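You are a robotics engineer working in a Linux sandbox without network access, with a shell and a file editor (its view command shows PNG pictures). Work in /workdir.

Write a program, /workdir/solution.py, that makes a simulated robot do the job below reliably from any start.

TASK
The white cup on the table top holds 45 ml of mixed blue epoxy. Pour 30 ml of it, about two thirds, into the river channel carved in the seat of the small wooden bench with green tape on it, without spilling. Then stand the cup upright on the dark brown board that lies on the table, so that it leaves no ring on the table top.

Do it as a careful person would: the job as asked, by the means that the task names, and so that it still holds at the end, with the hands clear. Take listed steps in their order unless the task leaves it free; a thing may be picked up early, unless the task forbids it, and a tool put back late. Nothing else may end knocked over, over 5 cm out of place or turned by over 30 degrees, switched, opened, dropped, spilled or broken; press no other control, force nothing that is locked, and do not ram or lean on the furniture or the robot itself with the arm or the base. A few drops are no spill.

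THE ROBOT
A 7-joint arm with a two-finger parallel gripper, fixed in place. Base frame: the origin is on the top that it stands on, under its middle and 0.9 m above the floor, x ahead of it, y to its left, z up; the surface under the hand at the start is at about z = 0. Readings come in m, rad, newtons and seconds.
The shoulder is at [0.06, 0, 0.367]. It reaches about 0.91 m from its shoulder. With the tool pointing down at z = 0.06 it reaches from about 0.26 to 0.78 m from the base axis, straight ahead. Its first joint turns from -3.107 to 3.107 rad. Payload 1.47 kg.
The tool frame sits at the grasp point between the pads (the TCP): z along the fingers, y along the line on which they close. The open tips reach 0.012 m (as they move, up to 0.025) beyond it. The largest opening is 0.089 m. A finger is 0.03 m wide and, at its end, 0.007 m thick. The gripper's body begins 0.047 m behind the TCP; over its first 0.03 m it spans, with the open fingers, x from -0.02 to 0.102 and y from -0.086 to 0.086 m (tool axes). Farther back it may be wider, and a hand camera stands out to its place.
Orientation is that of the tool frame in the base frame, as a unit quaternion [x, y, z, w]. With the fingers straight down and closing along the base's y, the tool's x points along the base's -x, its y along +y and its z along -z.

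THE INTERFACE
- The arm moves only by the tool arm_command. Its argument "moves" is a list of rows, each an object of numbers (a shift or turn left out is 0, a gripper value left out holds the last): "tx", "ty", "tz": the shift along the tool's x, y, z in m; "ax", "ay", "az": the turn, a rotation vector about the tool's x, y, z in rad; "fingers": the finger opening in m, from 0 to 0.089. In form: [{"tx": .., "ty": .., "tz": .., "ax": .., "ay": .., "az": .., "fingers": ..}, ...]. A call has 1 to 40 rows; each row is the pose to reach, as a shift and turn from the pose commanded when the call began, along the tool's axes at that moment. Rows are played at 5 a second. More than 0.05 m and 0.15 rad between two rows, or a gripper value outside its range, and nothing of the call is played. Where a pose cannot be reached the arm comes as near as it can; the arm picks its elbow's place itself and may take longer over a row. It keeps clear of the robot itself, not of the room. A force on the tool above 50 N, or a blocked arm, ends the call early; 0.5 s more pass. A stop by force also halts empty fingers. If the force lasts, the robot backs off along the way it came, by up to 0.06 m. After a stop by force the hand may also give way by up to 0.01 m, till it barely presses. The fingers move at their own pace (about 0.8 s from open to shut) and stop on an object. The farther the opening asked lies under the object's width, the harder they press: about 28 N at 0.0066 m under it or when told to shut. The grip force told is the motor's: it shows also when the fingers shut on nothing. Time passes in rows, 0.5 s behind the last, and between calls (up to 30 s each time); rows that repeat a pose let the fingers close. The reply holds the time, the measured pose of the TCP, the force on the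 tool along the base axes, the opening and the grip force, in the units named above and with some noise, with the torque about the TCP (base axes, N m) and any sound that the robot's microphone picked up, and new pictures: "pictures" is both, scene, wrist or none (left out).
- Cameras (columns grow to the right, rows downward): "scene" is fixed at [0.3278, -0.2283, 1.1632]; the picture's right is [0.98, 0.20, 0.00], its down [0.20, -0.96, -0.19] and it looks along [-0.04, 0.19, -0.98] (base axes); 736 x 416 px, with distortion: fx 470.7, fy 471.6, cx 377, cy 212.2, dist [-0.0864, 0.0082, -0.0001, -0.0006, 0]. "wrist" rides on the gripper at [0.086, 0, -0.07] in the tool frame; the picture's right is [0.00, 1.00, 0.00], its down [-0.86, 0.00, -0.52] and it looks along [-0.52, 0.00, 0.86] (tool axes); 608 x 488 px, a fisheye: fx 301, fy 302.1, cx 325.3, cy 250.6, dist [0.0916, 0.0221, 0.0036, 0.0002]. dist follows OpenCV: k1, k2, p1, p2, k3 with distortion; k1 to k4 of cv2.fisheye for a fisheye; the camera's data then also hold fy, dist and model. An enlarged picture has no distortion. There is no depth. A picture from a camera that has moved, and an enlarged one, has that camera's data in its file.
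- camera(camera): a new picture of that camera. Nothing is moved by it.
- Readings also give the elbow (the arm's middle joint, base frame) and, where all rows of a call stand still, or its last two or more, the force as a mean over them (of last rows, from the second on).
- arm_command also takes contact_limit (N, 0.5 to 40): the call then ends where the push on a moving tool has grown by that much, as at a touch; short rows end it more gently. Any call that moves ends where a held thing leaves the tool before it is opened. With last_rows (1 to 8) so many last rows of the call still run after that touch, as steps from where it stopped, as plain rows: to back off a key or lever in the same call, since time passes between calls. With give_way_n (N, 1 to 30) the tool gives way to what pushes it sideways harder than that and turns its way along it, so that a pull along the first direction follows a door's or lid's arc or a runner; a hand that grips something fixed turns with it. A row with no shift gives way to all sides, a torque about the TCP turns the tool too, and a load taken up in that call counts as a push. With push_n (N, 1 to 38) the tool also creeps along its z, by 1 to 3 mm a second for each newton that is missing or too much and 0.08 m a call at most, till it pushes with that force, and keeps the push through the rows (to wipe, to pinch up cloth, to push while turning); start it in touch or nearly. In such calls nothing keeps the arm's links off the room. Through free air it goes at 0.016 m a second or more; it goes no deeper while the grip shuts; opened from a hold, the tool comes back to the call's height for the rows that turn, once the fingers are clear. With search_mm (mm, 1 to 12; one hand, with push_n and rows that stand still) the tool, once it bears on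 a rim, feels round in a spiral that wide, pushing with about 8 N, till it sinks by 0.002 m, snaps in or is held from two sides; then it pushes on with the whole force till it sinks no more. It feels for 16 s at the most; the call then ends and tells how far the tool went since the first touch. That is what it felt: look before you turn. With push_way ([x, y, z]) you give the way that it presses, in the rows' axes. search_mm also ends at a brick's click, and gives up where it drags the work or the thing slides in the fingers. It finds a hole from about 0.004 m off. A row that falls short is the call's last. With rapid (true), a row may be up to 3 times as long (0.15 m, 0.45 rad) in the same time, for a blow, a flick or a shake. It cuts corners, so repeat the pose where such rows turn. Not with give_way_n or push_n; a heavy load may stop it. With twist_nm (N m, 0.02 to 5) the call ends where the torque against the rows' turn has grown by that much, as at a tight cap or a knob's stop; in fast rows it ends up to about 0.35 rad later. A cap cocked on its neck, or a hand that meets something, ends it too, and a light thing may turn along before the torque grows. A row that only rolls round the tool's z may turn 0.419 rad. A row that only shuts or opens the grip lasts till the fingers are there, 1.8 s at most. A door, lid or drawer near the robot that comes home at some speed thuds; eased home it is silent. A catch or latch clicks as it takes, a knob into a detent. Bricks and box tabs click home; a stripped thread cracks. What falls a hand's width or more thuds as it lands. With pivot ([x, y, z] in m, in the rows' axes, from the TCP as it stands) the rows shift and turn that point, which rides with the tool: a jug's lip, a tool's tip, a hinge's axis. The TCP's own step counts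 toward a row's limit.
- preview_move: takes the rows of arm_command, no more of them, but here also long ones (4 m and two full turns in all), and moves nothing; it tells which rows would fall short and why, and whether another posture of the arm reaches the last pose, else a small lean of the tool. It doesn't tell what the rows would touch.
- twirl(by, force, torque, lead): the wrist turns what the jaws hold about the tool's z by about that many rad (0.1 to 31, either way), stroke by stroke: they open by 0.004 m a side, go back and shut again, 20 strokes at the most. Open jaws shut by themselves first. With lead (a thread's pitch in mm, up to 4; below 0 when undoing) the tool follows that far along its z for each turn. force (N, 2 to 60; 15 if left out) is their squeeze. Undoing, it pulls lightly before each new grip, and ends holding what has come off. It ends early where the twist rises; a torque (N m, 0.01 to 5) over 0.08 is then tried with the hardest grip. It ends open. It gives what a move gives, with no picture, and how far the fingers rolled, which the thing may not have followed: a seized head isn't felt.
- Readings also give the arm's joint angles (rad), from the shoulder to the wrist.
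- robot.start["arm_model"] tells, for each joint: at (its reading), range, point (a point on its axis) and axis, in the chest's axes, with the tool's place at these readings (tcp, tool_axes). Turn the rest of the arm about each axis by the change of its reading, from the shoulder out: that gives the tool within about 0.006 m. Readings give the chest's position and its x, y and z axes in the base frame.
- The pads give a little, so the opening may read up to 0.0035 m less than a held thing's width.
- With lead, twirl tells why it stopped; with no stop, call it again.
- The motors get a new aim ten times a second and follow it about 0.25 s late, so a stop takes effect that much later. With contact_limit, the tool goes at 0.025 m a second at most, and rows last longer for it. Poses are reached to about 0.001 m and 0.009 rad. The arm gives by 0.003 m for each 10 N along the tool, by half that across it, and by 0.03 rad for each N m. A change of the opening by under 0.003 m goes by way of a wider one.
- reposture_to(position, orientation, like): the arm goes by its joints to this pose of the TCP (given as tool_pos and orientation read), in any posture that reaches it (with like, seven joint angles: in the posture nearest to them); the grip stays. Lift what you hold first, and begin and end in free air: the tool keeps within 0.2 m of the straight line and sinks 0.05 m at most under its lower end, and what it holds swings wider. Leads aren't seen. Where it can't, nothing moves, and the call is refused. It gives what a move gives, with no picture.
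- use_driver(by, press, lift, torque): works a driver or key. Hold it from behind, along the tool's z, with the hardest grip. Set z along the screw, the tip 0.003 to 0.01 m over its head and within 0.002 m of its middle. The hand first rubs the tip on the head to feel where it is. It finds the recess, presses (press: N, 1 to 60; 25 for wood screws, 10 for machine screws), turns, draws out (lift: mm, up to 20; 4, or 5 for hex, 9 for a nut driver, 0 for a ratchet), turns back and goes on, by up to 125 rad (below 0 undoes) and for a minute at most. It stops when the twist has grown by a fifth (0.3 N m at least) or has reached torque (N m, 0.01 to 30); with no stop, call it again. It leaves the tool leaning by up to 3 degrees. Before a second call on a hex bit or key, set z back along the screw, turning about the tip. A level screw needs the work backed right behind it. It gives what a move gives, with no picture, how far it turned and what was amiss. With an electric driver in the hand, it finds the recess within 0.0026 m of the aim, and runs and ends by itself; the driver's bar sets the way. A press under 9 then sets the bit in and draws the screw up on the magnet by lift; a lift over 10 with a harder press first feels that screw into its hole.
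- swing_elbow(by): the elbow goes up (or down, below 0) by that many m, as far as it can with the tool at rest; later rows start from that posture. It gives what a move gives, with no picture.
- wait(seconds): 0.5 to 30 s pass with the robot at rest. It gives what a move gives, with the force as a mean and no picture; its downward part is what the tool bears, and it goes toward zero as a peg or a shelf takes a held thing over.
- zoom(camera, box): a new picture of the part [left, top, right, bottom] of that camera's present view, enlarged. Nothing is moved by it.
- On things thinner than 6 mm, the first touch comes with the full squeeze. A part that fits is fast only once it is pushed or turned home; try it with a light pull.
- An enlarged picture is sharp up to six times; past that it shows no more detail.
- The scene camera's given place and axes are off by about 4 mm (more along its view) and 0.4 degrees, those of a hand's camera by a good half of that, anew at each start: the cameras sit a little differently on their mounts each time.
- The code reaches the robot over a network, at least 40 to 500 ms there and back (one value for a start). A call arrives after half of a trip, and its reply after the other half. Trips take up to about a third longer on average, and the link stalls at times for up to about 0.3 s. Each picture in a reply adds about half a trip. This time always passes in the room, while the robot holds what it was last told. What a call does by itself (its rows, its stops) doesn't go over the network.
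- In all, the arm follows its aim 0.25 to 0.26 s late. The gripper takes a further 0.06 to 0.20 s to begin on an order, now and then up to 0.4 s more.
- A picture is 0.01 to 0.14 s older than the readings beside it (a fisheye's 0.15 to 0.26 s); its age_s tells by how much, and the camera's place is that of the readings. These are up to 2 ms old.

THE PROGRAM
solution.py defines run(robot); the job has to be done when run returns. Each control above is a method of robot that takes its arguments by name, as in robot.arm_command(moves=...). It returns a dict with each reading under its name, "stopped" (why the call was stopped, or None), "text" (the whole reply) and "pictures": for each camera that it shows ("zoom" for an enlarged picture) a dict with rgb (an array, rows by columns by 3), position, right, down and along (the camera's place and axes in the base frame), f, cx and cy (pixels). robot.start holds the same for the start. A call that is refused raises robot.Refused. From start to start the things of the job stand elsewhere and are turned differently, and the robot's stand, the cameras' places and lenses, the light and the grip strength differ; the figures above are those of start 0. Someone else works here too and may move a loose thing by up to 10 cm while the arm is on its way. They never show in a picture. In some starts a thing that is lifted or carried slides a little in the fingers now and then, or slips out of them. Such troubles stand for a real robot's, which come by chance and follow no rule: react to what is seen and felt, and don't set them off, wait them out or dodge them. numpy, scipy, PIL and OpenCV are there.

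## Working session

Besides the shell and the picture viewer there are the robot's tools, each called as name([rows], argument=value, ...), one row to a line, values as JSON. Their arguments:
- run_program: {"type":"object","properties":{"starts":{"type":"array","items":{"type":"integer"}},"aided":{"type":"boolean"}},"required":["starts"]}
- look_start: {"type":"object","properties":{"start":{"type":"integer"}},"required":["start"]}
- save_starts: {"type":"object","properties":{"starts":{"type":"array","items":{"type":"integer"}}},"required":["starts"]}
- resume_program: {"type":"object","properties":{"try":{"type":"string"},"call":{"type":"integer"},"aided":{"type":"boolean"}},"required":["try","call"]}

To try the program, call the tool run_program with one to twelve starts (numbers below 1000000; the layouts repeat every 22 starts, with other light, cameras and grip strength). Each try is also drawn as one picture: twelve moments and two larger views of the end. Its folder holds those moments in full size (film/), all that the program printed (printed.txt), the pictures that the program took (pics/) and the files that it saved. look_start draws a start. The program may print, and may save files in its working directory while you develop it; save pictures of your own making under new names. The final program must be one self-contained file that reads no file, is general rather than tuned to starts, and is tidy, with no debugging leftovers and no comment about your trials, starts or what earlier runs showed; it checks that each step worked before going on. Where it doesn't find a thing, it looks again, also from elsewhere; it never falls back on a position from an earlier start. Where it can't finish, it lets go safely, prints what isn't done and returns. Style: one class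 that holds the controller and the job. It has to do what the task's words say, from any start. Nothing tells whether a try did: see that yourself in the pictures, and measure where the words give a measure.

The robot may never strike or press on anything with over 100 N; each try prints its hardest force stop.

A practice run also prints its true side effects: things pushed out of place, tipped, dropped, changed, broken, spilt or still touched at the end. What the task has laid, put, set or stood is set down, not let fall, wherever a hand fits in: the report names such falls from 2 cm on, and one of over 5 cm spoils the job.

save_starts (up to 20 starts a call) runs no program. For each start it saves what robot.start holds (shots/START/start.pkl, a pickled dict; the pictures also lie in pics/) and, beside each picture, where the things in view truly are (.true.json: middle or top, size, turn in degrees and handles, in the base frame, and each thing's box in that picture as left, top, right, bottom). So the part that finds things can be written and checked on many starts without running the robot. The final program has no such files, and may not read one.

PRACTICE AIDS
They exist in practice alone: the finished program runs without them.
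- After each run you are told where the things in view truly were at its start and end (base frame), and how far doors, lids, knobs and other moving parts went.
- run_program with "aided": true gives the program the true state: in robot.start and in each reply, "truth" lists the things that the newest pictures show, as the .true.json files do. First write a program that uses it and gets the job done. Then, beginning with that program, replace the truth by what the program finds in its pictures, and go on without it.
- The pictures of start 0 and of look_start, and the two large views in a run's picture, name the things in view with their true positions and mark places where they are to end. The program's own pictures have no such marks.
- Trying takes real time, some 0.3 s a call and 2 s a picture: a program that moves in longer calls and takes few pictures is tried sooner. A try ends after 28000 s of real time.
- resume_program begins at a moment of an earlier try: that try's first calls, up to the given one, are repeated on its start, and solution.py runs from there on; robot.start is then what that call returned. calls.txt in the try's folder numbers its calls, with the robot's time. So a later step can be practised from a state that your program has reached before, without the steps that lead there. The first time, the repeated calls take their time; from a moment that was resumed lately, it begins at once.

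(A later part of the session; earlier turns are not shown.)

```bash
cd /workdir; cat solution.py | sed -n 520,880p
```

```text
    def judge(mean, share):
        channel = np.clip(mean(1, 3) - mean(1, 2), -0.2, 0.2)
        return (mean(0, 0) - 0.5 * mean(0, 1) + 2 * channel) * ramp(share, 0.2, 0.6)

    score, place = search_table(view, SEAT_HEIGHT, (wood, np.clip(light, -0.9, 0.3)), shapes, judge,
                                np.arange(0, 360, 5) * DEG)
    return place if score > 0.9 else None


def spot_board(view):
    """The rough place of the board: a dark brown strip on the white table."""
    light, warm, yellow = colours(view)
    brown = ramp(warm, 0.15, 0.28) * ramp(-light, 0.4, 0.6) * ramp(yellow, -0.04, 0.03)
    table = ramp(light, -0.6, -0.35) * (1 - ramp(warm, 0.15, 0.3))

    def shapes(local):
        out = beyond(local, BOARD_HALF)
        return out < -0.003, (out > 0.006) & (out < 0.025)

    def judge(mean, share):
        return (mean(0, 0) - mean(0, 1)) * ramp(mean(1, 1), 0.1, 0.4) * ramp(share, 0.2, 0.6)

    score, place = search_table(view, BOARD_HEIGHT, (brown, table), shapes, judge,
                                np.arange(0, 180, 3) * DEG)
    return place if score > 0.55 else None


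def blobs(mask):
    """The middles of a mask's patches, without the specks."""
    _, _, stats, middles = cv2.connectedComponentsWithStats(np.uint8(mask))
    return middles[1:][stats[1:, cv2.CC_STAT_AREA] > 25]


def spot_cups(view, volume, base):
    """Scores and rough places of what may be the foot of a cup at this height.

    The epoxy is dark blue against the white wall round it. Where it mirrors a lamp it glares,
    and then it is known by the ring of shade on that wall.
    """
    if view["position"][2] < base + CUP_HEIGHT + 0.04:
        return
    light, warm, _ = colours(view)
    dim = float(np.percentile(light, 99.97)) - light
    blue, glare = view["clear"] * (ramp(-warm, 0.25, 0.6), 1 - ramp(dim, 0.05, 0.2))
    white = ramp(light, -1.1, -0.7) * (1 - ramp(abs(warm), 0.15, 0.3))
    liquid, shade = np.dstack([blue, glare, blue * light]), ramp(dim, 0.08, 0.2)
    level, radius = pool_of(volume)
    disc = np.vstack([ring(r * radius, level, 16) for r in (0.3, 0.55, 0.8)])
    collar = ring(radius + 0.008, level, 32)
    rings = np.vstack([collar, ring(0.037, 0.08, 32), ring(0.042, 0.09, 32)])
    shifts = on_thing((0, 0, 0), grid((0.03, 0.03), 0.0025), 0).reshape(-1, 1, 3)
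    for pixel in (*blobs(blue > 0.5), *blobs(glare > 0.9)):
        way = rays(view, pixel)
        middle = view["position"] + way * (base + level - view["position"][2]) / min(way[2], -1e-3)
        feet, eye = middle - level * UP + shifts, view["position"] - middle + level * UP
        pool, edge = (points[through_mouth(eye, points - eye, CUP_HEIGHT * UP, np.eye(3), 0)]
                      for points in (disc, ring(1.08 * radius, level)))
        wall = rings[np.hypot(*on_plane(eye, rings - eye, level * UP, UP).T[:2]) > radius + 0.004]
        if min(map(len, (pool, edge, wall))) < 10 or np.hypot(*middle[:2]) > 1 or middle[0] < -0.2:
            continue
        blueness, glaring, blue_light = sample(view, liquid, feet + pool).mean(1).T
        contrast = sample(view, light, feet + collar).mean(1) - blue_light / (blueness + 1e-3)
        as_blue = np.sqrt(blueness) * ramp(contrast, 0.15, 0.45)
        as_mirror = (ramp(blueness + glaring, 0.4, 0.75) * ramp(glaring, 0.05, 0.15)
                     * ramp(sample(view, shade, feet + edge).mean(1), 0.7, 0.95)
                     * ramp(len(pool), 16, 32))
        whiteness = sample(view, white, feet + wall).mean(1)
        score = np.maximum(as_blue, as_mirror) * ramp(whiteness, 0.6, 1)
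        yield score.max(), feet[score > score.max() - 0.005, 0].mean(0)


def clutter_heights(view, board):
    """For each pixel, how tall the thing may be that shows there: wood lies low, tools do not."""
    light, warm, yellow = colours(view)
    wooden = (warm > 0.15) & (yellow > 0.3 * warm) & (light > -1)
    tall = ~wooden & ((light < -1) | (np.ptp([warm, yellow, 0 * warm], axis=0) > 0.3))
    heights = np.float32(0.055 * wooden + 0.11 * tall)
    if board is not None:
        edge = on_thing(board, outline(BOARD_HALF + 0.008)[0], BOARD_HEIGHT / 2)
        cv2.fillPoly(heights, [project(view, edge)[np.argsort(np.arctan2(*in_thing(board, edge)))]
                               .clip(-1e4, 1e4).astype(np.int32)], 0)
    speck = max(round(0.009 * view["f"] / view["position"][2]), 1)
    return ndimage.grey_dilation(ndimage.grey_opening(heights, speck), 2 * speck)


# ---------------------------------------------------------------- fitting outlines

def best_mix(response, step, patterns, amounts):
    """The mix of patterns of offsets that collects most response across an outline.

    `response` has a row for each point of the outline and a column for each offset. Also gives
    each point's column for that mix. What the outline leaves open stays near zero.
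    """
    mixes = np.stack(np.meshgrid(*amounts), -1).reshape(-1, len(amounts))
    middle, scores = response.shape[1] // 2, -100 * np.linalg.norm(mixes, axis=1)
    for row, pattern in zip(response, patterns / step):
        scores += row.take(np.rint(mixes @ pattern).astype(int) + middle, mode="clip")
    mix = mixes[scores.argmax()]
    return mix, np.clip(np.rint(patterns @ mix / step).astype(int) + middle, 0, 2 * middle)


def fit_outline(view, place, points, normals, heights, respond):
    """Move a guessed place until an outline lies on its edges in the picture.

    Gives the place, and for each point of the outline whether it is in sight and on an edge.
    """
    step, lever = 0.0005, 0.15
    local = points[:, None] + normals[:, None] * steps(0.05, step)[:, None]
    rows = np.arange(len(points))
    for reach, cell in ((0.024, 0.002), (0.004, 0.0005)):
        across = on_thing(place, local, heights[:, None])
        seen = ndimage.minimum_filter1d(visible(view, across), 13)
        response = respond(sample(view, blur(view["log"], 0.6), across)) * seen
        turning = (points[:, 0] * normals[:, 1] - points[:, 1] * normals[:, 0]) / lever
        mix, columns = best_mix(ndimage.gaussian_filter1d(response, 0.7 * cell / step), step,
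                                np.column_stack([normals, turning]),
                                (steps(reach, cell), steps(reach, cell), steps(0.7 * reach, cell)))
        place = np.r_[on_thing(place, mix[:2], 0)[:2], place[2] + mix[2] / lever]
    return place, seen[rows, columns], ndimage.maximum_filter1d(response, 7)[rows, columns] > 0.45


def sides(profiles, width):
    """The mean of so many samples on the inner side of each offset, and on its outer side."""
    means = ndimage.uniform_filter1d(profiles, width, 1)
    return np.roll(means, width // 2 + 1, 1), np.roll(means, -(width // 2 + 1), 1)


def fit_bench(view, place, least):
    """The bench's place from the edges of its seat and channel; None unless so many points fit."""
    points, normals = outline(SEAT_HALF)
    count = len(points)
    line, run = along_channel(np.linspace(0.08, 0.92, 35))
    for side in (-1, 1):
        outward = heading(run + side * np.pi / 2)[:, :2]
        points = np.vstack([points, line + CHANNEL_HALF * outward])
        normals = np.vstack([normals, outward])

    def respond(log):
        inner, outer = sides(log[:count], 5)
        change = np.linalg.norm(inner - outer, axis=-1)
        seat = change / (change + 0.12) * ramp(inner[..., 0] - inner[..., 2], 0.12, 0.22)
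        inner, outer = sides(log[count:], 13)
        paler = (outer - inner).mean(-1).clip(0)
        channel = paler / (paler + 0.1) * ramp(outer[..., 0] - outer[..., 2], 0.12, 0.22)
        return np.vstack([seat, channel])

    heights = np.full(len(points), SEAT_HEIGHT)
    place, seen, found = fit_outline(view, place, points, normals, heights, respond)
    seat, channel = (found[part].sum() / max(seen[part].sum(), least / 2)
                     for part in (slice(count), slice(count, None)))
    return place if seat > 0.4 and channel > 0.7 and found.sum() >= least else None


def fit_board(view, place, least):
    """The board's place from its outline on the table or floor; None unless so many points fit."""
    points, normals = outline(BOARD_HALF)
    to_eye = rotate(about_z(-place[2]), view["position"] - on_thing(place, points, 0))
    heights = np.where((to_eye[:, :2] * normals).sum(1) > 0, 0.001, BOARD_HEIGHT)

    def respond(log):
        inner, outer = sides(log, 5)
        paler = (outer - inner)[..., 2].clip(0)
        inner, outer = sides(log[..., 0] - log[..., 2], 13)
        browner = (inner - outer).clip(0)
        edge = np.maximum(paler / (paler + 0.25), browner / (browner + 0.22))
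        return edge * ramp(browner, 0.04, 0.14)

    place, seen, found = fit_outline(view, place, points, normals, heights, respond)
    return place if found.sum() >= max(0.65 * seen.sum(), least) else None


def camera_error(view, position, orientation):
    """A score, and how far off its given place the open fingers show the hand's camera to be."""
    points, normals = [], []
    for side in (-1, 1):
        corners = position + FINGER_EDGE * (1, side, 1) @ orientation.T
        for begin, end in zip(corners, corners[1:]):
            points.append(np.linspace(begin, end, 11)[1:-1])
            normals.append(side * np.cross(points[-1] - view["position"], end - begin))
    points, normals = np.vstack(points), unit(np.vstack(normals))
    light, step, error = blur(view["log"], 0.7).max(-1), 0.0001, np.zeros(3)
    for reach, cell in ((0.012, 0.001), (0.0016, 0.0002)):
        across = (points - error)[:, None] + normals[:, None] * steps(0.018, step)[:, None]
        inner, outer = sides(sample(view, light, across), 9)
        paler = (outer - inner).clip(0)
        response = paler / (paler + 0.7) * (1 - ramp(inner, np.log(60), np.log(110)))
        mix, columns = best_mix(ndimage.gaussian_filter1d(response, 0.7 * cell / step), step,
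                                -normals, [steps(reach, cell)] * 3)
        error = error + mix
    return response[np.arange(len(points)), columns].mean(), error @ orientation


def trace_ring(view, middle, attitude, radius, reach, slack, respond):
    """Lines of sight to a nearly round edge, within reach of a middle and slack of a radius."""
    angles = np.arange(120) * 3 * DEG
    ways = heading(angles) @ attitude.T
    patterns = np.stack([np.cos(angles), np.sin(angles), 1 + 0 * angles, np.cos(2 * angles)], 1)
    step = 0.0001
    offsets = steps(min(reach + 1.5 * slack + 0.01, 0.9 * radius), step)
    for shift, cell, widen in ((reach, 0.0008, 3), (0.0012, 0.0003, 1)):
        across = middle + ways[:, None] * (radius + offsets)[:, None]
        response = respond(across)
        mix, columns = best_mix(ndimage.gaussian_filter1d(response, widen), step, patterns, (
            steps(shift, cell), steps(shift, cell), steps(slack, cell), steps(slack / 2, cell)))
        middle = middle + attitude[:, :2] @ mix[:2]
    near = np.where(abs(np.arange(len(offsets)) - columns[:, None]) <= 7, response, 0)
    rows = np.flatnonzero(near.max(1) > 0.4)
    return unit(across[rows, near[rows].argmax(1)] - view["position"])


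def trace_pool(view, middle, attitude, radius, reach, slack):
    """Lines of sight to the edge of the epoxy, where blue gives way to the paler wall."""
    log = blur(view["log"], 0.7)

    def respond(across):
        red, _, blue = np.moveaxis(sample(view, log, across), -1, 0)
        rise = ndimage.gaussian_filter1d(ndimage.grey_opening(red, (1, 15)), 1.2, order=1).clip(0)
        blueness = ndimage.maximum_filter1d(blue - red, 13)
        return (rise / (rise + 0.05) * ramp(np.roll(blueness, 8, 1), 0.4, 0.6)
                * (1 - ramp(np.roll(blueness, -11, 1), 0.5, 0.7)))

    return trace_ring(view, middle, attitude, radius, reach, slack, respond)


def trace_rim(view, middle, attitude, reach, slack):
    """Lines of sight to the rim's outer edge, known by the white, stepped lip just inside it."""
    log = blur(view["log"], 0.8)

    def respond(across):
        profiles = sample(view, log, across)
        slopes = ndimage.gaussian_filter1d(profiles, 1.5, 1, order=1)
        changes = np.stack([abs(slopes).mean(-1), np.ptp(slopes, axis=-1)], -1)
        edges, (rows, columns) = changes / (changes + (0.01, 0.005)), np.indices(across.shape[:2])
        outward, sights = across[:, 1] - across[:, 0], across - view["position"]
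        step = np.linalg.norm(outward[0])
        slant = (sights * outward[:, None] / step).sum(-1) / -(sights @ attitude[:, 2])

        def inside(values, inset, depth):
            shifted = np.rint(columns - (inset + depth * slant) / step).astype(int)
            return values[rows, shifted.clip(0, columns.max())]

        darker = inside(profiles, *RIM_WALL)[..., 2] - inside(profiles, *RIM_TOP).min(-1)
        return (sum(inside(edges @ weights, *at) for at, weights in zip(RIM_RINGS, RIM_WEIGHTS))
                - ramp(darker, 0.5, 1.1))

    return trace_ring(view, middle, attitude, RIM_RADIUS, reach, slack, respond)


def trace_ridge(view, mouth, attitude):
    """Lines of sight to the ridge inside the cup, which shows as a pale line beside a dark one."""
    light, middle = blur(view["log"], 0.6).mean(-1), mouth - RIDGE_DEPTH * attitude[:, 2]
    sights = middle + ring(RIDGE_RADIUS, 0, 120) @ attitude.T - view["position"]
    in_sight = through_mouth(view["position"], sights, mouth, attitude, 0.011)

    def respond(across):
        profiles = ndimage.gaussian_filter1d(sample(view, light, across), 0.7, 0, mode="wrap")
        crest = abs(ndimage.gaussian_filter1d(profiles, 6, order=3, truncate=5))
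        return crest / (crest + 0.00005) * in_sight[:, None]

    return trace_ring(view, middle, attitude, RIDGE_RADIUS, 0.005, 0.002, respond)


def on_plane(eye, sights, point, normal):
    """Where lines of sight meet a plane, from that point of it."""
    return eye - point + sights * ((point - eye) @ normal / (sights @ normal))[:, None]


def settle(misfit, guess, scale, scatter):
    """The values that make most misfits small against the scatter, and which misfits then are."""
    for loss in ("soft_l1", "cauchy"):
        guess = least_squares(misfit, guess, loss=loss, f_scale=scatter, x_scale=scale, gtol=None).x
    return guess, abs(misfit(guess)) < 2.5 * scatter


def fit_circle(eye, sights, middle, radius, least):
    """The shift that lays a level circle on lines of sight; None unless so many of them fit."""
    def misfit(shift):
        return off_circle(eye, sights, middle + np.r_[shift, 0], np.eye(3), radius, 0)

    if len(sights) < least:
        return None
    shift, close = settle(misfit, np.zeros(2), 0.001, 0.0008)
    return np.r_[shift, 0] if close.sum() >= least else None


def through_mouth(eye, sights, mouth, attitude, margin):
    """Which lines of sight pass into the cup, by this margin inside its rim."""
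    crossings = on_plane(eye, sights, mouth, attitude[:, 2])
    return np.linalg.norm(crossings, axis=1) < RIM_RADIUS - margin


def off_circle(eye, sights, middle, attitude, radius, oval):
    """How far lines of sight miss a circle round the cup, which is narrower along y by `oval`."""
    flat = on_plane(eye, sights, middle, attitude[:, 2]) @ attitude
    return np.hypot(flat[:, 0], flat[:, 1] / (1 - oval)) - radius


def fit_cup(view, mouth, attitude, oval, reaches):
    """How many rim points fit, and the cup's mouth and attitude, sought within each reach in turn.

    The rim alone gives a first pose, from which the faint ridge can be told. How deep the ridge
    seems to lie depends on the light, so that is fitted as well.
    """
    def misfit(x):
        turned = attitude @ turn(np.r_[x[3:5], 0])
        inner = mouth + x[:3] - (RIDGE_DEPTH + x[5]) * turned[:, 2]
        return np.r_[off_circle(eye, rim, mouth + x[:3], turned, RIM_RADIUS, oval),
                     0.5 * off_circle(eye, ridge, inner, turned, RIDGE_RADIUS, oval), 0.1 * x[5]]

    eye = view["position"]
    for reach in reaches:
        rim = trace_rim(view, mouth, attitude, reach, max(0.6 * reach, 0.003))
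        if len(rim) < 40:
            return 0, mouth, attitude
        ridge = trace_ridge(view, mouth, attitude) if reach == reaches[-1] else np.zeros((0, 3))
        x, close = settle(misfit, np.zeros(6), np.repeat((0.001, 0.003), 3), 0.00025)
        if abs(x[3:5]).max() > 0.35:
            return 0, mouth, attitude
        mouth, attitude = mouth + x[:3], attitude @ turn(np.r_[x[3:5], 0])
    return close[:len(rim)].sum(), mouth, attitude


def track_cup(view, tcp, foot, attitude, oval):
    """The cup's foot and attitude, where it was or slid toward the finger tips; None if unclear."""
    near, far = (0.003, 0.002), (0.012, 0.005, 0.003, 0.002)
    best = (75, None, None)
    for forward, down, reaches in ((0, 0, near), (0, 0, far), (0.01, 0.003, far),
                                   (0.018, 0.009, far), (-0.008, 0, far), (0, 0.018, far)):
        guess = foot + attitude @ (forward, 0, CUP_HEIGHT - down)
        count, mouth, turned = fit_cup(view, guess, attitude, oval, reaches)
        # What seems a rim below the fingers can only be the ridge.
        if count > best[0] and (mouth - tcp) @ turned[:, 2] > 0:
            best = count, mouth - CUP_HEIGHT * turned[:, 2], turned
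        if best[0] > 105:
            break
    return None if best[1] is None else best[1:]


def fit_pool(view, foot, attitude, oval, volume):
    """The content of the upright cup from the epoxy's seeming size, and how many points fit."""
    def misfit(x):
        level, radius = pool_of(x[2])
        middle = foot + attitude @ np.r_[x[:2], level]
        return off_circle(eye, sights, middle, attitude, radius, oval)

    eye, mouth = view["position"], foot + CUP_HEIGHT * attitude[:, 2]
    level, radius = pool_of(volume)
    sights = trace_pool(view, foot + level * attitude[:, 2], attitude, radius, 0.008, 0.006)
    sights = sights[through_mouth(eye, sights, mouth, attitude, 0.0045)]
    if len(sights) < 20:
        return volume, 0
    x, close = settle(misfit, np.r_[0, 0, volume], (0.001, 0.001, 3), 0.00015)
    return x[2], close.sum()


# ---------------------------------------------------------------- the controller and the job

class EpoxyJob:
    """Moves the arm, looks, plans and does the job.
```

```bash
cd /workdir; cat src/d_class.py src/e_plan.py
```

```text
# ---------------------------------------------------------------- the controller and the job

class EpoxyJob:
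    """Moves the arm, looks, plans and does the job.

    A step that fails raises RuntimeError and is tried again; a thing that can't be found from
    anywhere raises LookupError and ends the job.
    """

    def __init__(self, robot):
        self.robot = robot
        self.arm = read_arm(robot.start)
        self.read(robot.start)
        self.cup = self.bench = self.board = None
        self.lost, self.doubted = {"cup", "bench", "board"}, {}
        self.seen_full, self.seen_free = np.zeros((2, *ROOM_SHAPE), bool)
        self.clutter = np.ones(ROOM_SHAPE)
        self.wrist_fit, self.scene_shift = (0.2, np.zeros(3)), np.zeros(3)
        self.opening, self.hold = OPEN, None
        self.rejected = []
        self.volume = FULL_ML
        self.poured = self.on_board = False

    # ------------------------------------------------------------ moving

    def read(self, reply):
        self.reply = reply
        self.position = np.array(reply["tool_pos"], float)
        self.orientation = Rotation.from_quat(reply["orientation"]).as_matrix()
        self.joints = np.array(reply["joint angles"], float)

    def play(self, positions, orientations, **options):
        """One call that passes through these poses, a row for each."""
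        shifts = (positions - self.position) @ self.orientation
        turns = Rotation.from_matrix(self.orientation.T @ orientations).as_rotvec()
        rows = [dict(zip(("tx", "ty", "tz", "ax", "ay", "az"), map(float, row)))
                for row in np.hstack([shifts, turns])]
        self.read(self.robot.arm_command(moves=rows, **options))
        return self.reply["stopped"]

    def try_move(self, path, stride=0.035, swing=0.1, **options):
        """Follow a path with eased starts and stops. Gives the reason if it ends early."""
        positions = np.vstack([self.position, np.reshape(path[0], (-1, 3))])
        turns = Rotation.from_matrix([self.orientation, *np.reshape(path[1], (-1, 3, 3))])
        lengths = np.maximum(np.linalg.norm(np.diff(positions, axis=0), axis=1) / stride,
                             (turns[:-1].inv() * turns[1:]).magnitude() / swing)
        run = np.r_[0, np.cumsum(lengths + 1e-6)]
        ends = np.linspace(0, run[-1], 1 + int(np.ceil(run[-1] / 36)))
        for begin, end in zip(ends, ends[1:]):
            count = int(np.ceil(end - begin)) + 3
            pace = np.minimum(np.minimum(np.arange(count), np.arange(count)[::-1]) + 1, 3)
            at = np.minimum(begin + (end - begin) * np.cumsum(pace) / pace.sum(), end)
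            stopped = self.play(np.stack([np.interp(at, run, axis) for axis in positions.T], 1),
                                Slerp(run, turns)(at).as_matrix(), **options)
            if stopped:
                return stopped
        if np.linalg.norm(self.position - positions[-1]) > 0.015:
            return "it fell short of its goal"
        return None

    def move(self, path, **options):
        """Follow a path to its end, going on after a stop for a cup that slid but is still held."""
        positions, orientations = np.reshape(path[0], (-1, 3)), np.reshape(path[1], (-1, 3, 3))
        for _ in range(4):
            stopped = self.try_move((positions, orientations), **options)
            self.check_grip()
            if not stopped:
                return
            if "left the tool" not in stopped:
                break
            reached = np.argmin(
                np.linalg.norm(positions - self.position, axis=1)
                + 0.1 * np.linalg.norm(orientations - self.orientation, axis=(1, 2)))
            positions, orientations = positions[reached:], orientations[reached:]
        raise RuntimeError(f"the arm stopped: {stopped}")

    def pause(self, seconds):
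        self.read(self.robot.wait(seconds=seconds))

    def grip(self, opening):
        """Set the fingers, and see that they have come to rest."""
        self.opening = opening
        self.read(self.robot.arm_command(moves=[{"fingers": opening}] * 5))
        for _ in range(5):
            gap = self.reply["finger_gap"]
            self.pause(0.5)
            if abs(self.reply["finger_gap"] - gap) < 0.00015:
                return

    def gripping(self):
        """Whether the fingers press on something. A low reading is checked, as it may be noise."""
        for _ in range(3):
            if self.reply["grip_force"] > NO_FORCE:
                return True
            self.pause(0.5)
        return False

    def check_grip(self):
        """Make sure that the cup is still held: by feel or, if the grip is slack, by sight."""
        if self.hold is None or self.gripping():
            return
        before = self.hold[0]
        with suppress(RuntimeError):
            self.gauge_cup()
            if np.linalg.norm(self.hold[0] - before) < 0.025:
                return
        self.hold = None
        raise RuntimeError("the cup is not in the fingers")

    def cup_pose(self):
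        """Foot and attitude of the cup in the hand."""
        attitude = self.orientation @ self.hold[1].T
        return self.position - attitude @ self.hold[0], attitude

    def carrying(self):
        """Foot and facing of the upright cup in the hand."""
        foot, attitude = self.cup_pose()
        return foot, np.arctan2(-attitude[0, 1], attitude[1, 1])

    def hand(self):
        return HAND if self.hold is None else hand_with_cup(self.hold)

    # ------------------------------------------------------------ looking

    def look(self, camera, box=None):
        """A view from this camera, or an enlarged part of it."""
        if box is None:
            picture = self.robot.camera(camera=camera)["pictures"][camera]
        else:
            picture = self.robot.zoom(camera=camera, box=box)["pictures"]["zoom"]
        hand = HAND if self.hold is None else hand_with_cup(self.hold, CUP_OUTLINE)
        middles, radii = body_balls(self.arm, self.joints[None], hand)
        view = make_view(picture, middles[0], radii)
        if camera == "scene":
            view["position"] += self.scene_shift
        else:
            if box is None and self.hold is None and self.opening == OPEN:
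                fit = camera_error(view, self.position, self.orientation)
                self.wrist_fit = max(self.wrist_fit, fit, key=score_of)
            view["position"] += self.orientation @ self.wrist_fit[1]
        return view

    def look_closer(self, view, points):
        box = box_round(view, points)
        if box is None:
            raise RuntimeError("the cup is out of the hand camera's sight")
        return self.look("wrist", box)

    def support(self, point):
        """The height of what lies under a point: the seat, the board or the table top."""
        for place, half, top in ((self.bench, SEAT_HALF, SEAT_HEIGHT),
                                 (self.board, BOARD_HALF, BOARD_HEIGHT)):
            if place is not None and box_distance(point, place, half, 1) < 0:
                return top
        return 0.0

    def find(self, name, view):
        """The place of the bench, the board or the standing cup in a view, or None."""
        if name == "cup":
            # A poor likeness will do only near the place where the cup is known to have stood.
            spots = [(score, foot) for base in (0.0, BOARD_HEIGHT, SEAT_HEIGHT)
                     for score, foot in spot_cups(view, self.volume, base)
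                     if abs(base - self.support(foot)) < 0.001
                     and score > (0.45 if spacing(self.cup, foot) < 0.15 else 0.72)]
            return max(spots, key=score_of, default=(0, None))[1]
        spot, fit = (spot_bench, fit_bench) if name == "bench" else (spot_board, fit_board)
        for guess in (spot(view), getattr(self, name)):
            place = None if guess is None else fit(view, guess, 70)
            if place is not None:
                return place
        return None

    def look_round(self, *names):
        """Bring these things' places and the clutter up to date, as far as they show from here."""
        scene, wrist = self.look("scene"), self.look("wrist")
        for name in sorted(names):
            place, near = self.find(name, scene), self.find(name, wrist)
            if place is None or name == "cup" and spacing(near, place) < 0.06:
                place = near
            elif spacing(near, place) < 0.03:
                # The hand's camera is the truer one, so the scene camera is drawn toward it.
                shift = 0.6 * (near - place) * (1, 1, 0)
                place, self.scene_shift = place + shift, self.scene_shift + shift
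                scene["position"] += shift
            if place is not None:
                setattr(self, name, place)
                self.lost.discard(name)
        self.map_clutter((scene, wrist))

    def map_clutter(self, views):
        """A cell counts as full where it seemed so in some view, and no view saw through it."""
        cells = ROOM_CORNER + ROOM_CELL * np.moveaxis(np.indices(ROOM_SHAPE), 0, -1)
        flat = cells.reshape(ROOM_SHAPE[0], -1, 3)
        for view in views:
            seen = visible(view, flat).reshape(ROOM_SHAPE)
            heights = sample(view, clutter_heights(view, self.board), flat).reshape(ROOM_SHAPE)
            self.seen_full |= seen & (heights > cells[..., 2])
            self.seen_free |= seen & (heights <= cells[..., 2])
        if self.hold is None and self.cup is not None:
            self.seen_free |= post_distance(cells, self.cup, RIM_RADIUS + 0.005, 0, 1) < 0
        full = self.seen_full & ~self.seen_free
        if full.any():
            self.clutter = ndimage.distance_transform_edt(~full) * ROOM_CELL

    def survey(self, *names):
        """Look for these things, and swing the arm round to look again while any is missing."""
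        self.look_round(*names)
        shoulder = self.arm["points"][0] * (1, 1, 0)
        for bearing in (0.8, 0.0, -0.8, -1.5, 1.5):
            missing = self.lost.intersection(names)
            if not missing:
                return
            reach = self.position - shoulder
            turns = about_z(np.linspace(0, bearing - np.arctan2(reach[1], reach[0]), 12))
            path = (shoulder + turns @ reach)[None], (turns @ self.orientation)[None]
            if np.isfinite(self.follow(self.joints, path, self.hand())[1][0]):
                self.move(path)
                self.look_round(*missing)
        if self.lost.intersection(names):
            raise LookupError("found no " + " and no ".join(sorted(self.lost.intersection(names))))

    def centre_cup(self):
        """The standing cup's place, from the edge of its epoxy or else from its rim."""
        view = self.look("wrist")
        foot = self.find("cup", view)
        if foot is not None:
            level, radius = pool_of(self.volume)
            close = self.look_closer(view, foot + ring(radius + 0.015, level))
            sights = trace_pool(close, foot + level * UP, np.eye(3), radius, 0.012, 0.001)
            shift = fit_circle(close["position"], sights, foot + level * UP, radius, 40)
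        if foot is None or shift is None:
            foot = self.cup
            sights = trace_rim(view, foot + CUP_HEIGHT * UP, np.eye(3), 0.012, 0.003)
            shift = fit_circle(view["position"], sights, foot + CUP_HEIGHT * UP, RIM_RADIUS, 60)
        if shift is None:
            raise RuntimeError("the cup does not show where it stood")
        return foot + shift

    def oval(self):
        """By what share the fingers narrow the cup."""
        if self.opening == OPEN:
            return 0
        return np.interp(self.reply["grip_force"], GRIP_FORCES, OVALS)

    def gauge_cup(self):
        """Measure how the cup sits in the hand. Gives the view."""
        for _ in range(2):
            view = self.look("wrist")
            pose = track_cup(view, self.position, *self.cup_pose(), self.oval())
            if pose is not None:
                foot, attitude = pose
                self.hold = (self.position - foot) @ attitude, attitude.T @ self.orientation
                return view
        raise RuntimeError("the cup does not show clearly between the fingers")

    def look_past_cup(self):
        """A view from the hand, which also brings the hold up to date if the cup shows clearly."""
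        try:
            return self.gauge_cup()
        except RuntimeError:
            return self.look("wrist")

    def recheck(self, name, view):
        """The bench's or the board's place anew, from what shows of it round the cup and the hand.

        Where too little shows to measure the place, a few edges must at least confirm it.
        """
        fit, enough = (fit_bench, 36) if name == "bench" else (fit_board, 14)
        known, confirmed = getattr(self, name), False
        for camera, least in (("wrist", enough), ("scene", 1.8 * enough)):
            view = view if camera == "wrist" else self.look(camera)
            if self.hold is None:
                view = make_view(view, self.cup + CUP_OUTLINE[:, :3], CUP_OUTLINE[:, 3])
            place = fit(view, known, least)
            if place is not None:
                setattr(self, name, place)
                return
            confirmed |= spacing(fit(view, known, 14), known) < 0.012
        if not confirmed:
            self.doubt(name)

    def doubt(self, name):
        """A thing that does not show is sought again; found at the same place, it was hidden."""
        before, self.doubted[name] = self.doubted.get(name), getattr(self, name)
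        if spacing(before, getattr(self, name)) > 0.02:
            self.lost.add(name)
            raise RuntimeError(f"the {name} does not show where it was")

    # ------------------------------------------------------------ planning

    def posture_cost(self, joints, hand, cup_place=None):
        """How tight these postures are against limits and things; infinite where they touch."""
        middles, radii = body_balls(self.arm, joints, hand)
        owner = np.r_[self.arm["owner"], np.full(len(hand), 6)]
        moving, link, far = owner > 0, (owner > 0) & (owner < 6), (owner > 3)

        def gap(distance, part):
            return (distance(middles[:, part]) - radii[part]).min(1)

        def apart(first, second):
            distance = np.linalg.norm(middles[:, first, None] - middles[:, None, second], axis=-1)
            return (distance - radii[first, None] - radii[second]).min((1, 2))

        def bench(points):
            if self.bench is None:
                return np.ones(points.shape[:-1])
            return box_distance(points, self.bench, SEAT_HALF + 0.003, SEAT_HEIGHT + 0.003)

        def cup(points):
            return post_distance(points, cup_place, RIM_RADIUS, 0, cup_place[2] + CUP_HEIGHT + 0.01)

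        def stand(points):
            return np.minimum.reduce([box_distance(points, *PLATE),
                                      post_distance(points, MAST, 0.03, 0, 0.8),
                                      post_distance(points, MAST, 0.08, 0.78, 0.95)])

        def clutter(points):
            cells = np.moveaxis((points - ROOM_CORNER) / ROOM_CELL, -1, 0)
            return ndimage.map_coordinates(self.clutter, cells, order=1, mode="nearest")

        links, table = gap(bench, link), gap(lambda p: p[..., 2] - BOARD_HEIGHT, link)
        if cup_place is not None:
            links = np.minimum(links, gap(cup, link))
        fingers = gap(bench, owner == 6)
        bare = (owner == 6) & (np.arange(len(owner)) < len(self.arm["owner"]) + len(HAND))
        itself = np.minimum.reduce([gap(stand, moving), apart(far, owner < 2),
                                    apart(bare, (owner > 1) & (owner < 5))])
        lowest, highest = self.arm["limits"].T
        limit = np.minimum(joints - lowest, highest - joints).min(1)
        bend = joints[:, 3] - STRAIGHT_ELBOW
        loose = gap(clutter, link | bare)
        leeway = np.minimum.reduce([(np.minimum(links, table) - 0.012) / 0.01,
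                                    (fingers - 0.008) / 0.005, itself / 0.008,
                                    (limit - 0.04) / 0.12, (bend - 0.08) / 0.08])
        cost = (4 * shortfall(links, 0.07) + 0.3 * shortfall(links, 0.17)
                + 2 * shortfall(fingers, 0.035) + 2 * shortfall(itself, 0.04)
                + 1.5 * shortfall(limit, 0.35) + shortfall(bend, 0.6)
                + shortfall(loose, 0.03) + 2 * shortfall(table, 0.045) + 2 * shortfall(leeway, 1))
        return np.where(leeway > 0, cost, np.inf)

    def follow(self, joints, path, hand, cup_place=None):
        """Play candidate paths on the arm's model. Gives the last postures and each path's cost."""
        count, length = path[0].shape[:2]
        joints = np.array(np.broadcast_to(joints, (count, 7)))
        worst, travel = np.zeros(count), np.zeros(count)
        for step in range(length):
            alive = np.flatnonzero(np.isfinite(worst))
            if not len(alive):
                break
            moved, pose = joints[alive], (path[0][alive, step], path[1][alive, step])
            for _ in range(4):
                motion, error = step_toward(self.arm, moved, *pose)
                moved = moved + motion
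            stride = abs(moved - joints[alive]).max(1)
            cost = self.posture_cost(moved, hand, cup_place) + 4 * np.maximum(stride - 0.35, 0)
            worst[alive] = np.maximum(worst[alive], np.where(error < 0.002, cost, np.inf))
            travel[alive] += stride
            joints[alive] = moved
        return joints, worst + 0.05 * travel

    def grasp_options(self):
        """Ways to take the cup, the best for each pitch first, with the postures that they need."""
        shoulder = self.arm["points"][0]
        foot = self.cup
        bearing = np.arctan2(*(foot - shoulder)[1::-1])
        seeds = np.array([(bearing - swing / 2, 0.5, swing, 1.8, roll, flex, 0)
                          for swing in (-1, 0, 1)
                          for roll, flex in ((0, -0.3), (-1.6, 0.9), (1.6, 0.9), (-1.3, -0.8),
                                             (1.3, -0.8), (0, 1.5))])
        facing = np.repeat(bearing + np.arange(-180, 180, 15) * DEG, len(seeds))
        feet = np.tile(foot, (len(facing), 1))
        options = []
        for pitch in PITCHES:
            hold = hold_at(pitch)
            leave = leave_path(hold, feet, facing)
            joints = np.tile(seeds, (len(facing) // len(seeds), 1))
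            for _ in range(40):
                motion, error = step_toward(self.arm, joints, leave[0][:, 0], leave[1][:, 0], 1e-3)
                joints = wrap(joints + motion)
            good = np.flatnonzero(error < 0.001)
            above, going = self.follow(joints[good], (leave[0][good], leave[1][good]), HAND, foot)
            heights = np.linspace(foot[2] + 0.02, CARRY_HEIGHT, 6)
            lift = lift_path(hold, feet[good], facing[good], heights)
            lifted, lifting = self.follow(joints[good], lift, hand_with_cup(hold))
            change = above - self.joints
            coming = np.max([self.posture_cost(self.joints + share * change, HAND, foot)
                             for share in np.linspace(0.15, 0.85, 6)], 0)
            costs = (going + 0.5 * lifting + 8 * (pitch - PITCHES[0]) + 0.2 * np.minimum(coming, 10)
                     + 0.01 * abs(change).sum(1)
                     + 3 * sum(abs(above - posture).max(1) < 0.4 for posture in self.rejected))
            options += [{"cost": cost, "pitch": pitch, "facing": face, "above": a, "lifted": b}
                        for cost, face, a, b in zip(costs, facing[good], above, lifted)
                        if np.isfinite(cost)]
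        distinct = []
        for option in sorted(options, key=lambda option: option["cost"]):
            peers = [other for other in distinct if other["pitch"] == option["pitch"]]
            if all(abs(option["lifted"] - other["lifted"]).max() > 0.35 for other in peers):
                distinct.append({**option, "rank": len(peers)})
        return sorted(distinct, key=lambda option: option["rank"])

    def pour_options(self, joints, hold, foot, facing, coarse=False):
        """Ways to pour from this carrying pose, best first."""
        shares = ((0.2, 0.35, 0.52, 0.7) if coarse else
                  (0.14, 0.2, 0.28, 0.36, 0.44, 0.52, 0.62, 0.72, 0.8))
        share, way, side = (a.ravel() for a in np.meshgrid(
            shares, np.arange(0, 360, 20 if coarse else 10) * DEG, (-POUR_SIDE, POUR_SIDE)))
        local, run = along_channel(share)
        target = on_thing(self.bench, local, SEAT_HEIGHT)
        way = way + self.bench[2] + run
        tilt = tilt_path(hold, target, way, way - side, np.linspace(0, LAST_TILT, 8))
        wrists = tilt[0] - WRIST_LENGTH * tilt[1][..., 2] - self.arm["points"][0]
        near = np.flatnonzero(np.linalg.norm(wrists, axis=-1).max(1) < WRIST_REACH)
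        share, way, side, run, target = (a[near] for a in (share, way, side, run, target))
        over = target - RIM_RADIUS * heading(way) + (CARRY_HEIGHT - SEAT_HEIGHT) * UP
        hand = hand_with_cup(hold)
        carry = carry_path(hold, self.arm["points"][0], foot, facing, over, way - side)
        upright, carrying = self.follow(joints, carry, hand)
        good = np.flatnonzero(np.isfinite(carrying))
        costs = np.full(len(near), np.inf)
        costs[good] = carrying[good] + self.follow(
            upright[good], (tilt[0][near[good]], tilt[1][near[good]]), hand)[1]
        costs += 3 * (share - 0.48) ** 2 + 0.25 * np.sin(way - self.bench[2] - run) ** 2
        return [{"cost": costs[i], "share": share[i], "way": way[i], "facing": way[i] - side[i],
                 "foot": over[i], "upright": upright[i]}
                for i in np.argsort(costs)[:12] if np.isfinite(costs[i])]

    def standing_costs(self, joints, hold, foot, facing, spots, to_facings):
        """The cost of carrying the cup to each spot, standing it there and leaving it."""
        over, lean = spots * (1, 1, 0) + CARRY_HEIGHT * UP, lean_for(hold)
        steep = tool_for(hold, 0, turn(lean))
        heights = np.linspace(CARRY_HEIGHT, spots[0, 2] - 0.004, 7)
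        down = join(carry_path(hold, self.arm["points"][0], foot, facing, over, to_facings, lean),
                    lift_path(steep, spots, to_facings, heights))
        standing, costs = self.follow(joints, down, hand_with_cup(hold))
        good = np.flatnonzero(np.isfinite(costs))
        costs[good] += 0.5 * self.follow(
            standing[good], leave_path(steep, spots[good], to_facings[good]), HAND)[1]
        return costs

    def place_options(self, joints, hold, foot, facing, coarse=False):
        """Ways to stand the cup on the board from this carrying pose, best first."""
        along, to_facing = (a.ravel() for a in np.meshgrid(
            np.linspace(-0.14, 0.14, 5 if coarse else 15), np.arange(0, 360, 15) * DEG))
        spots = on_thing(self.board, np.stack([along, 0 * along], -1), BOARD_HEIGHT)
        over = spots + (CARRY_HEIGHT - BOARD_HEIGHT) * UP
        costs = (self.standing_costs(joints, hold, foot, facing, spots, to_facing)
                 + 30 * along ** 2 + 0.3 * np.cos(to_facing - self.board[2]) ** 2)
        return [{"cost": costs[i], "facing": to_facing[i], "foot": over[i]}
                for i in np.argsort(costs)[:12] if np.isfinite(costs[i])]

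    def places_after(self, pour, hold):
        """Ways to stand the cup on the board after this way to pour."""
        return self.place_options(pour["upright"], hold, pour["foot"], pour["facing"], coarse=True)

    def plan_grasps(self):
        """Grasps from which the pour and the setting down can follow, best first."""
        plans = []
        for grasp in self.grasp_options()[:30]:
            best = min((plan["total"] for plan in plans), default=np.inf)
            if grasp["rank"] >= 2 and best < 2.5 or grasp["rank"] >= 4 and plans:
                break
            hold, foot = hold_at(grasp["pitch"]), np.r_[self.cup[:2], CARRY_HEIGHT]
            joints, facing = grasp["lifted"], grasp["facing"]
            if self.poured:
                pours = [{"cost": 0, "upright": joints, "foot": foot, "facing": facing}]
            else:
                pours = self.pour_options(joints, hold, foot, facing, coarse=True)
            for pour in pours[:2]:
                places = self.places_after(pour, hold)
                if places:
                    total = grasp["cost"] + pour["cost"] + places[0]["cost"]
                    plans.append({**grasp, "total": total})
                    break
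        return sorted(plans, key=lambda plan: plan["total"])
```

```bash
cd /workdir; cat src/f_job.py; ls runs/056_start166 runs/056_start166/pics; cat runs/056_start166/printed.txt; cat runs/056_start166/calls.txt
```

```text
    # ------------------------------------------------------------ taking the cup

    def go_above_cup(self):
        """Bring the hand above the cup in a posture that suits the whole job. Gives the plan."""
        for plan in self.plan_grasps():
            positions, orientations = leave_path(hold_at(plan["pitch"]), self.cup[None],
                                                 np.array([plan["facing"]]))
            try:
                self.read(self.robot.reposture_to(
                    position=positions[0, -1].tolist(), like=plan["above"].tolist(),
                    orientation=Rotation.from_matrix(orientations[0, -1]).as_quat().tolist()))
            except self.robot.Refused:
                continue
            if not self.reply["stopped"] and abs(self.joints - plan["above"]).max() < 0.5:
                return plan
        raise RuntimeError("found no way to take the cup")

    def take_cup(self):
        self.lost.add("cup")
        self.survey("cup", "bench", "board")
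        plan = self.go_above_cup()
        hold, facing = hold_at(plan["pitch"]), np.array([plan["facing"]])
        planned = self.cup
        self.lost.add("cup")
        self.look_round("cup", "bench", "board")
        if "cup" in self.lost:
            self.doubt("cup")
        if spacing(self.cup, planned) > 0.04:
            raise RuntimeError("the cup is not where it was")
        path = backward(leave_path(hold, self.cup[None], facing))
        if self.follow(self.joints, path, HAND, self.cup)[1][0] > plan["cost"] + 0.8:
            self.rejected.append(plan["above"])
            raise RuntimeError("the way down to the cup is too tight")
        self.move((path[0][0, :-4], path[1][0, :-4]))

        planned, self.cup = self.cup, self.centre_cup()
        if spacing(self.cup, planned) > 0.025:
            raise RuntimeError("the cup has been moved")
        path = backward(leave_path(hold, self.cup[None], facing))
        self.move((path[0][0, -4:], path[1][0, -4:]), stride=0.005, contact_limit=4)
        self.close_on_cup(hold, facing[0])

        self.move(self.foot_over(self.cup, 0.02), stride=0.006)
        self.move(self.foot_over(self.cup, CARRY_HEIGHT - self.cup[2]), stride=0.03)

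    def close_on_cup(self, hold, facing):
        """With the open fingers round the cup: set them true, and grip it lightly."""
        self.hold = hold
        try:
            self.gauge_cup()
            self.cup = np.r_[self.cup_pose()[0][:2], self.cup[2]]
        finally:
            self.hold = None
        self.move(tool_for(hold, self.cup, about_z(facing)), stride=0.003)
        self.grip(SHUT)
        self.hold, self.on_board = hold, False
        self.check_grip()

    def foot_over(self, spot, height):
        """The pose that brings the cup's foot to this height over a spot, without a turn."""
        return self.position + spot + height * UP - self.cup_pose()[0], self.orientation

    # ------------------------------------------------------------ pouring

    def excess(self):
        return self.volume - (FULL_ML - POUR_ML)

    def carry(self, foot, facing, lean=(0, 0, 0)):
        self.move(carry_path(self.hold, self.arm["points"][0], *self.carrying(),
                             foot[None], np.array([facing]), lean), stride=0.03)

    def go_over_bench(self):
        """Carry the cup to where it can be tipped over the channel; gives that way to pour."""
        self.gauge_cup()
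        self.survey("bench")
        options = self.pour_options(self.joints, self.hold, *self.carrying())
        if not options:
            self.stand_cup()
            raise RuntimeError("the channel is out of reach with this grip")
        option = next((option for option in options[:4] if self.places_after(option, self.hold)),
                      options[0])
        planned = self.bench
        self.carry(option["foot"], option["facing"])
        self.look_round("bench")
        if spacing(self.bench, planned) > 0.025:
            raise RuntimeError("the bench has been moved")
        return option

    def measure_content(self):
        """Hold the cup truly upright and read what is in it, if enough of the epoxy shows."""
        for _ in range(3):
            self.pause(2)
            view = self.gauge_cup()
            foot, attitude = self.cup_pose()
            if attitude[2, 2] > np.cos(1.5 * DEG):
                close = self.look_closer(view, foot + ring(0.04, pool_of(self.volume)[0]))
                reading, count = fit_pool(close, foot, attitude, self.oval(), self.volume)
                if count >= 50:
                    # The tilt tells as much as the reading, unless the two are far apart.
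                    self.volume = reading - np.clip((reading - self.volume) / 2, -2.5, 2.5)
                return
            self.move(tool_for(self.hold, foot, about_z(self.carrying()[1])), swing=0.05)

    def tilt(self, option, start, end, swing):
        """Tip the cup from one tilt to another, with its lip over the channel all the way."""
        target = on_thing(self.bench, along_channel(option["share"])[0], SEAT_HEIGHT)
        self.move(tilt_path(self.hold, target[None], np.array([option["way"]]),
                            np.array([option["facing"]]), np.linspace(start, end, 8)[1:]),
                  stride=0.02, swing=swing)

    def pour_once(self, option, deepest):
        """Tip the cup by stages, minding the channel and how the cup sits, and right it again."""
        self.gauge_cup()
        self.tilt(option, 0, AIM_TILT, 0.08)
        self.recheck("bench", self.look_past_cup())
        tilt, onset = AIM_TILT, tilt_for(self.volume) - 4 * DEG
        for goal, swing, dwell in ((onset, 0.05, 0.5), (deepest - 2 * DEG, 0.005, 1),
                                   (deepest, 0.005, DWELL)):
            before, self.volume = self.volume, min(self.volume, left_at(goal))
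            self.tilt(option, tilt, goal, swing)
            self.pause(dwell)
            self.look_past_cup()
            tilt, self.volume = goal, min(before, left_at(np.arccos(self.cup_pose()[1][2, 2])))
        self.tilt(option, tilt, DRIP_TILT, 0.05)
        self.pause(1.5)
        self.tilt(option, DRIP_TILT, 0, 0.08)

    def pour(self):
        """Pour to the tilt that leaves a third in the cup, measure, and pour again if need be."""
        option = self.go_over_bench()
        if self.volume < FULL_ML:
            self.measure_content()
        deepest = tilt_for(FULL_ML - POUR_ML + SHORT_ML)
        for _ in range(4):
            if self.excess() < TOLERANCE_ML:
                self.poured = True
                return
            self.pour_once(option, deepest)
            expected = self.volume
            self.measure_content()
            # Where more is left than the tilt should leave, the next pour goes that much deeper.
            lag = tilt_for(expected) - tilt_for(self.volume)
            deepest = min(deepest + np.clip(0.7 * lag, 0, 2 * DEG), LAST_TILT)
        raise RuntimeError("the pour did not come to its measure")

    # ------------------------------------------------------------ setting the cup down

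    def stand_cup(self):
        """Stand the cup on the board, let go, and see that it stands there."""
        self.survey("board")
        options = self.place_options(self.joints, self.hold, *self.carrying())
        if not options:
            self.carry_back()
            raise RuntimeError("found no way to the board")
        over, planned = options[0]["foot"], self.board
        self.carry(over, options[0]["facing"], lean_for(self.hold))
        self.look_round("board")
        if spacing(self.board, planned) > 0.025:
            raise RuntimeError("the board has been moved")
        for height in (0.045, 0.02):
            self.move(self.foot_over(along_board(self.board, over), height), stride=0.03)
            self.recheck("board", self.look_past_cup())
        self.set_down(along_board(self.board, over))
        self.move((self.position + 0.1 * UP, self.orientation))
        self.cup = self.centre_cup()
        self.recheck("board", self.look("wrist"))
        self.withdraw()
        if box_distance(self.cup, self.board, BOARD_HALF, 1) > 0.004 - FOOT_RADIUS:
            raise RuntimeError("the cup is not wholly on the board")
        self.on_board = True

    def set_down(self, spot):
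        """Lower the cup until the spot stops it, open, and draw the fingers back."""
        self.move(self.foot_over(spot, 0.012), stride=0.005)
        for _ in range(4):
            self.try_move(self.foot_over(spot, -0.006), stride=0.0015, contact_limit=1)
            before = self.hold
            self.look_past_cup()
            foot, attitude = self.cup_pose()
            gap = foot[2] - FOOT_RADIUS * np.hypot(*attitude[:2, 2]) - spot[2]
            if gap < 0.0035 and (gap > -0.0035 or self.hold is before):
                self.cup, self.hold = np.r_[foot[:2], spot[2]], None
                self.grip(OPEN)
                self.move(self.drawn_back(), stride=0.01)
                return
            self.check_grip()
        raise RuntimeError("the cup found no footing")

    def carry_back(self):
        """Carry the cup to above the place where it was taken from."""
        facings = np.arange(0, 360, 15) * DEG
        costs = self.standing_costs(self.joints, self.hold, *self.carrying(),
                                    np.tile(self.cup, (len(facings), 1)), facings)
        if not np.isfinite(costs.min()):
            raise RuntimeError("found no way back with the cup")
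        self.carry(np.r_[self.cup[:2], CARRY_HEIGHT], facings[costs.argmin()], lean_for(self.hold))

    def put_back(self):
        """Stand the cup where it was taken from."""
        self.carry_back()
        self.move(self.foot_over(self.cup, 0.04), stride=0.03)
        self.look_past_cup()
        self.set_down(self.cup)
        self.withdraw()

    def drawn_back(self):
        """The pose with the open fingers drawn back from round the cup."""
        return self.position - STANDOFF * self.orientation[:, 2], self.orientation

    def withdraw(self):
        rise = max(CLEAR_HEIGHT - self.position[2], 0)
        self.try_move((self.position + rise * UP, self.orientation))

    # ------------------------------------------------------------ the whole job

    def attempt(self, step):
        """Do a step, and recover if it fails. Gives the trouble, or None."""
        try:
            step()
            return None
        except (RuntimeError, LookupError, self.robot.Refused) as trouble:
            print(f"Trouble: {trouble}.")
            for remedy in (self.right_cup, self.clear_hand):
                with suppress(RuntimeError, self.robot.Refused):
                    remedy()
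            return trouble

    def right_cup(self):
        """Bring a held cup upright at the carrying height."""
        if self.hold is not None:
            foot, attitude = self.cup_pose()
            mouth = foot + CUP_HEIGHT * attitude[:, 2]
            upright = about_z(self.carrying()[1])
            self.move(tool_for(self.hold, np.r_[mouth[:2], CARRY_HEIGHT], upright),
                      stride=0.02, swing=0.06)
            self.pause(1)

    def clear_hand(self):
        """Open an empty hand and draw it back and up."""
        if self.hold is None:
            self.grip(OPEN)
            if self.position[2] < CLEAR_HEIGHT - 0.01 and self.orientation[2, 2] < 0:
                self.try_move(self.drawn_back(), stride=0.01)
            self.withdraw()

    def finish(self):
        """Do what is left of the job."""
        if self.hold is None:
            self.take_cup()
        if not self.poured:
            self.pour()
        self.stand_cup()

    def run(self):
        troubles = []
        while len(troubles) < 10:
            trouble = self.attempt(self.finish)
            troubles.append(str(trouble))
            repeats = troubles.count(str(trouble))
            if trouble is None or isinstance(trouble, LookupError) or repeats > 3:
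                break
            if repeats == (3 if self.poured else 2) and self.hold is not None:
                # The next attempt then begins with a fresh grip.
                self.attempt(self.put_back if self.poured else self.stand_cup)
        for step in (self.stand_cup, self.put_back, self.put_back):
            if self.hold is not None:
                self.attempt(step)
        self.report()

    def report(self):
        gone = FULL_ML - self.volume
        if self.poured and abs(gone - POUR_ML) < 2 * TOLERANCE_ML:
            print(f"Poured about {gone:.0f} ml into the channel.")
        else:
            print(f"Not done: {POUR_ML:.0f} ml were to be poured; "
                  f"about {gone:.0f} ml have left the cup.")
        if self.on_board:
            print("The cup stands on the board.")
        elif self.hold is None:
            print("Not done: the cup is not on the board.")
        else:
            print("Not done: found no safe place to let go of the cup.")


def run(robot):
    EpoxyJob(robot).run()
runs/056_start166:
calls.txt
film
film.png
pics
printed.txt
solution.py

runs/056_start166/pics:
000_scene.json
000_scene.png
000_wrist.json
000_wrist.png
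001_scene.json
001_scene.png
002_wrist.json
002_wrist.png
005_scene.json
005_scene.png
006_wrist.json
006_wrist.png
009_scene.json
009_scene.png
010_wrist.json
010_wrist.png
013_scene.json
013_scene.png
014_wrist.json
014_wrist.png
017_scene.json
017_scene.png
018_wrist.json
018_wrist.png
Trouble: found no bench.
Not done: 30 ml were to be poured; about 0 ml have left the cup.
Not done: the cup is not on the board.
1 0.2 s camera
2 0.7 s camera
3 9.0 s arm_command
4 9.3 s camera
5 9.7 s camera
6 16.4 s arm_command
7 16.7 s camera
8 17.2 s camera
9 24.1 s arm_command
10 24.4 s camera
11 24.9 s camera
12 31.5 s arm_command
13 31.8 s camera
14 32.2 s camera
15 36.5 s arm_command
16 37.8 s wait
17 39.4 s arm_command
```

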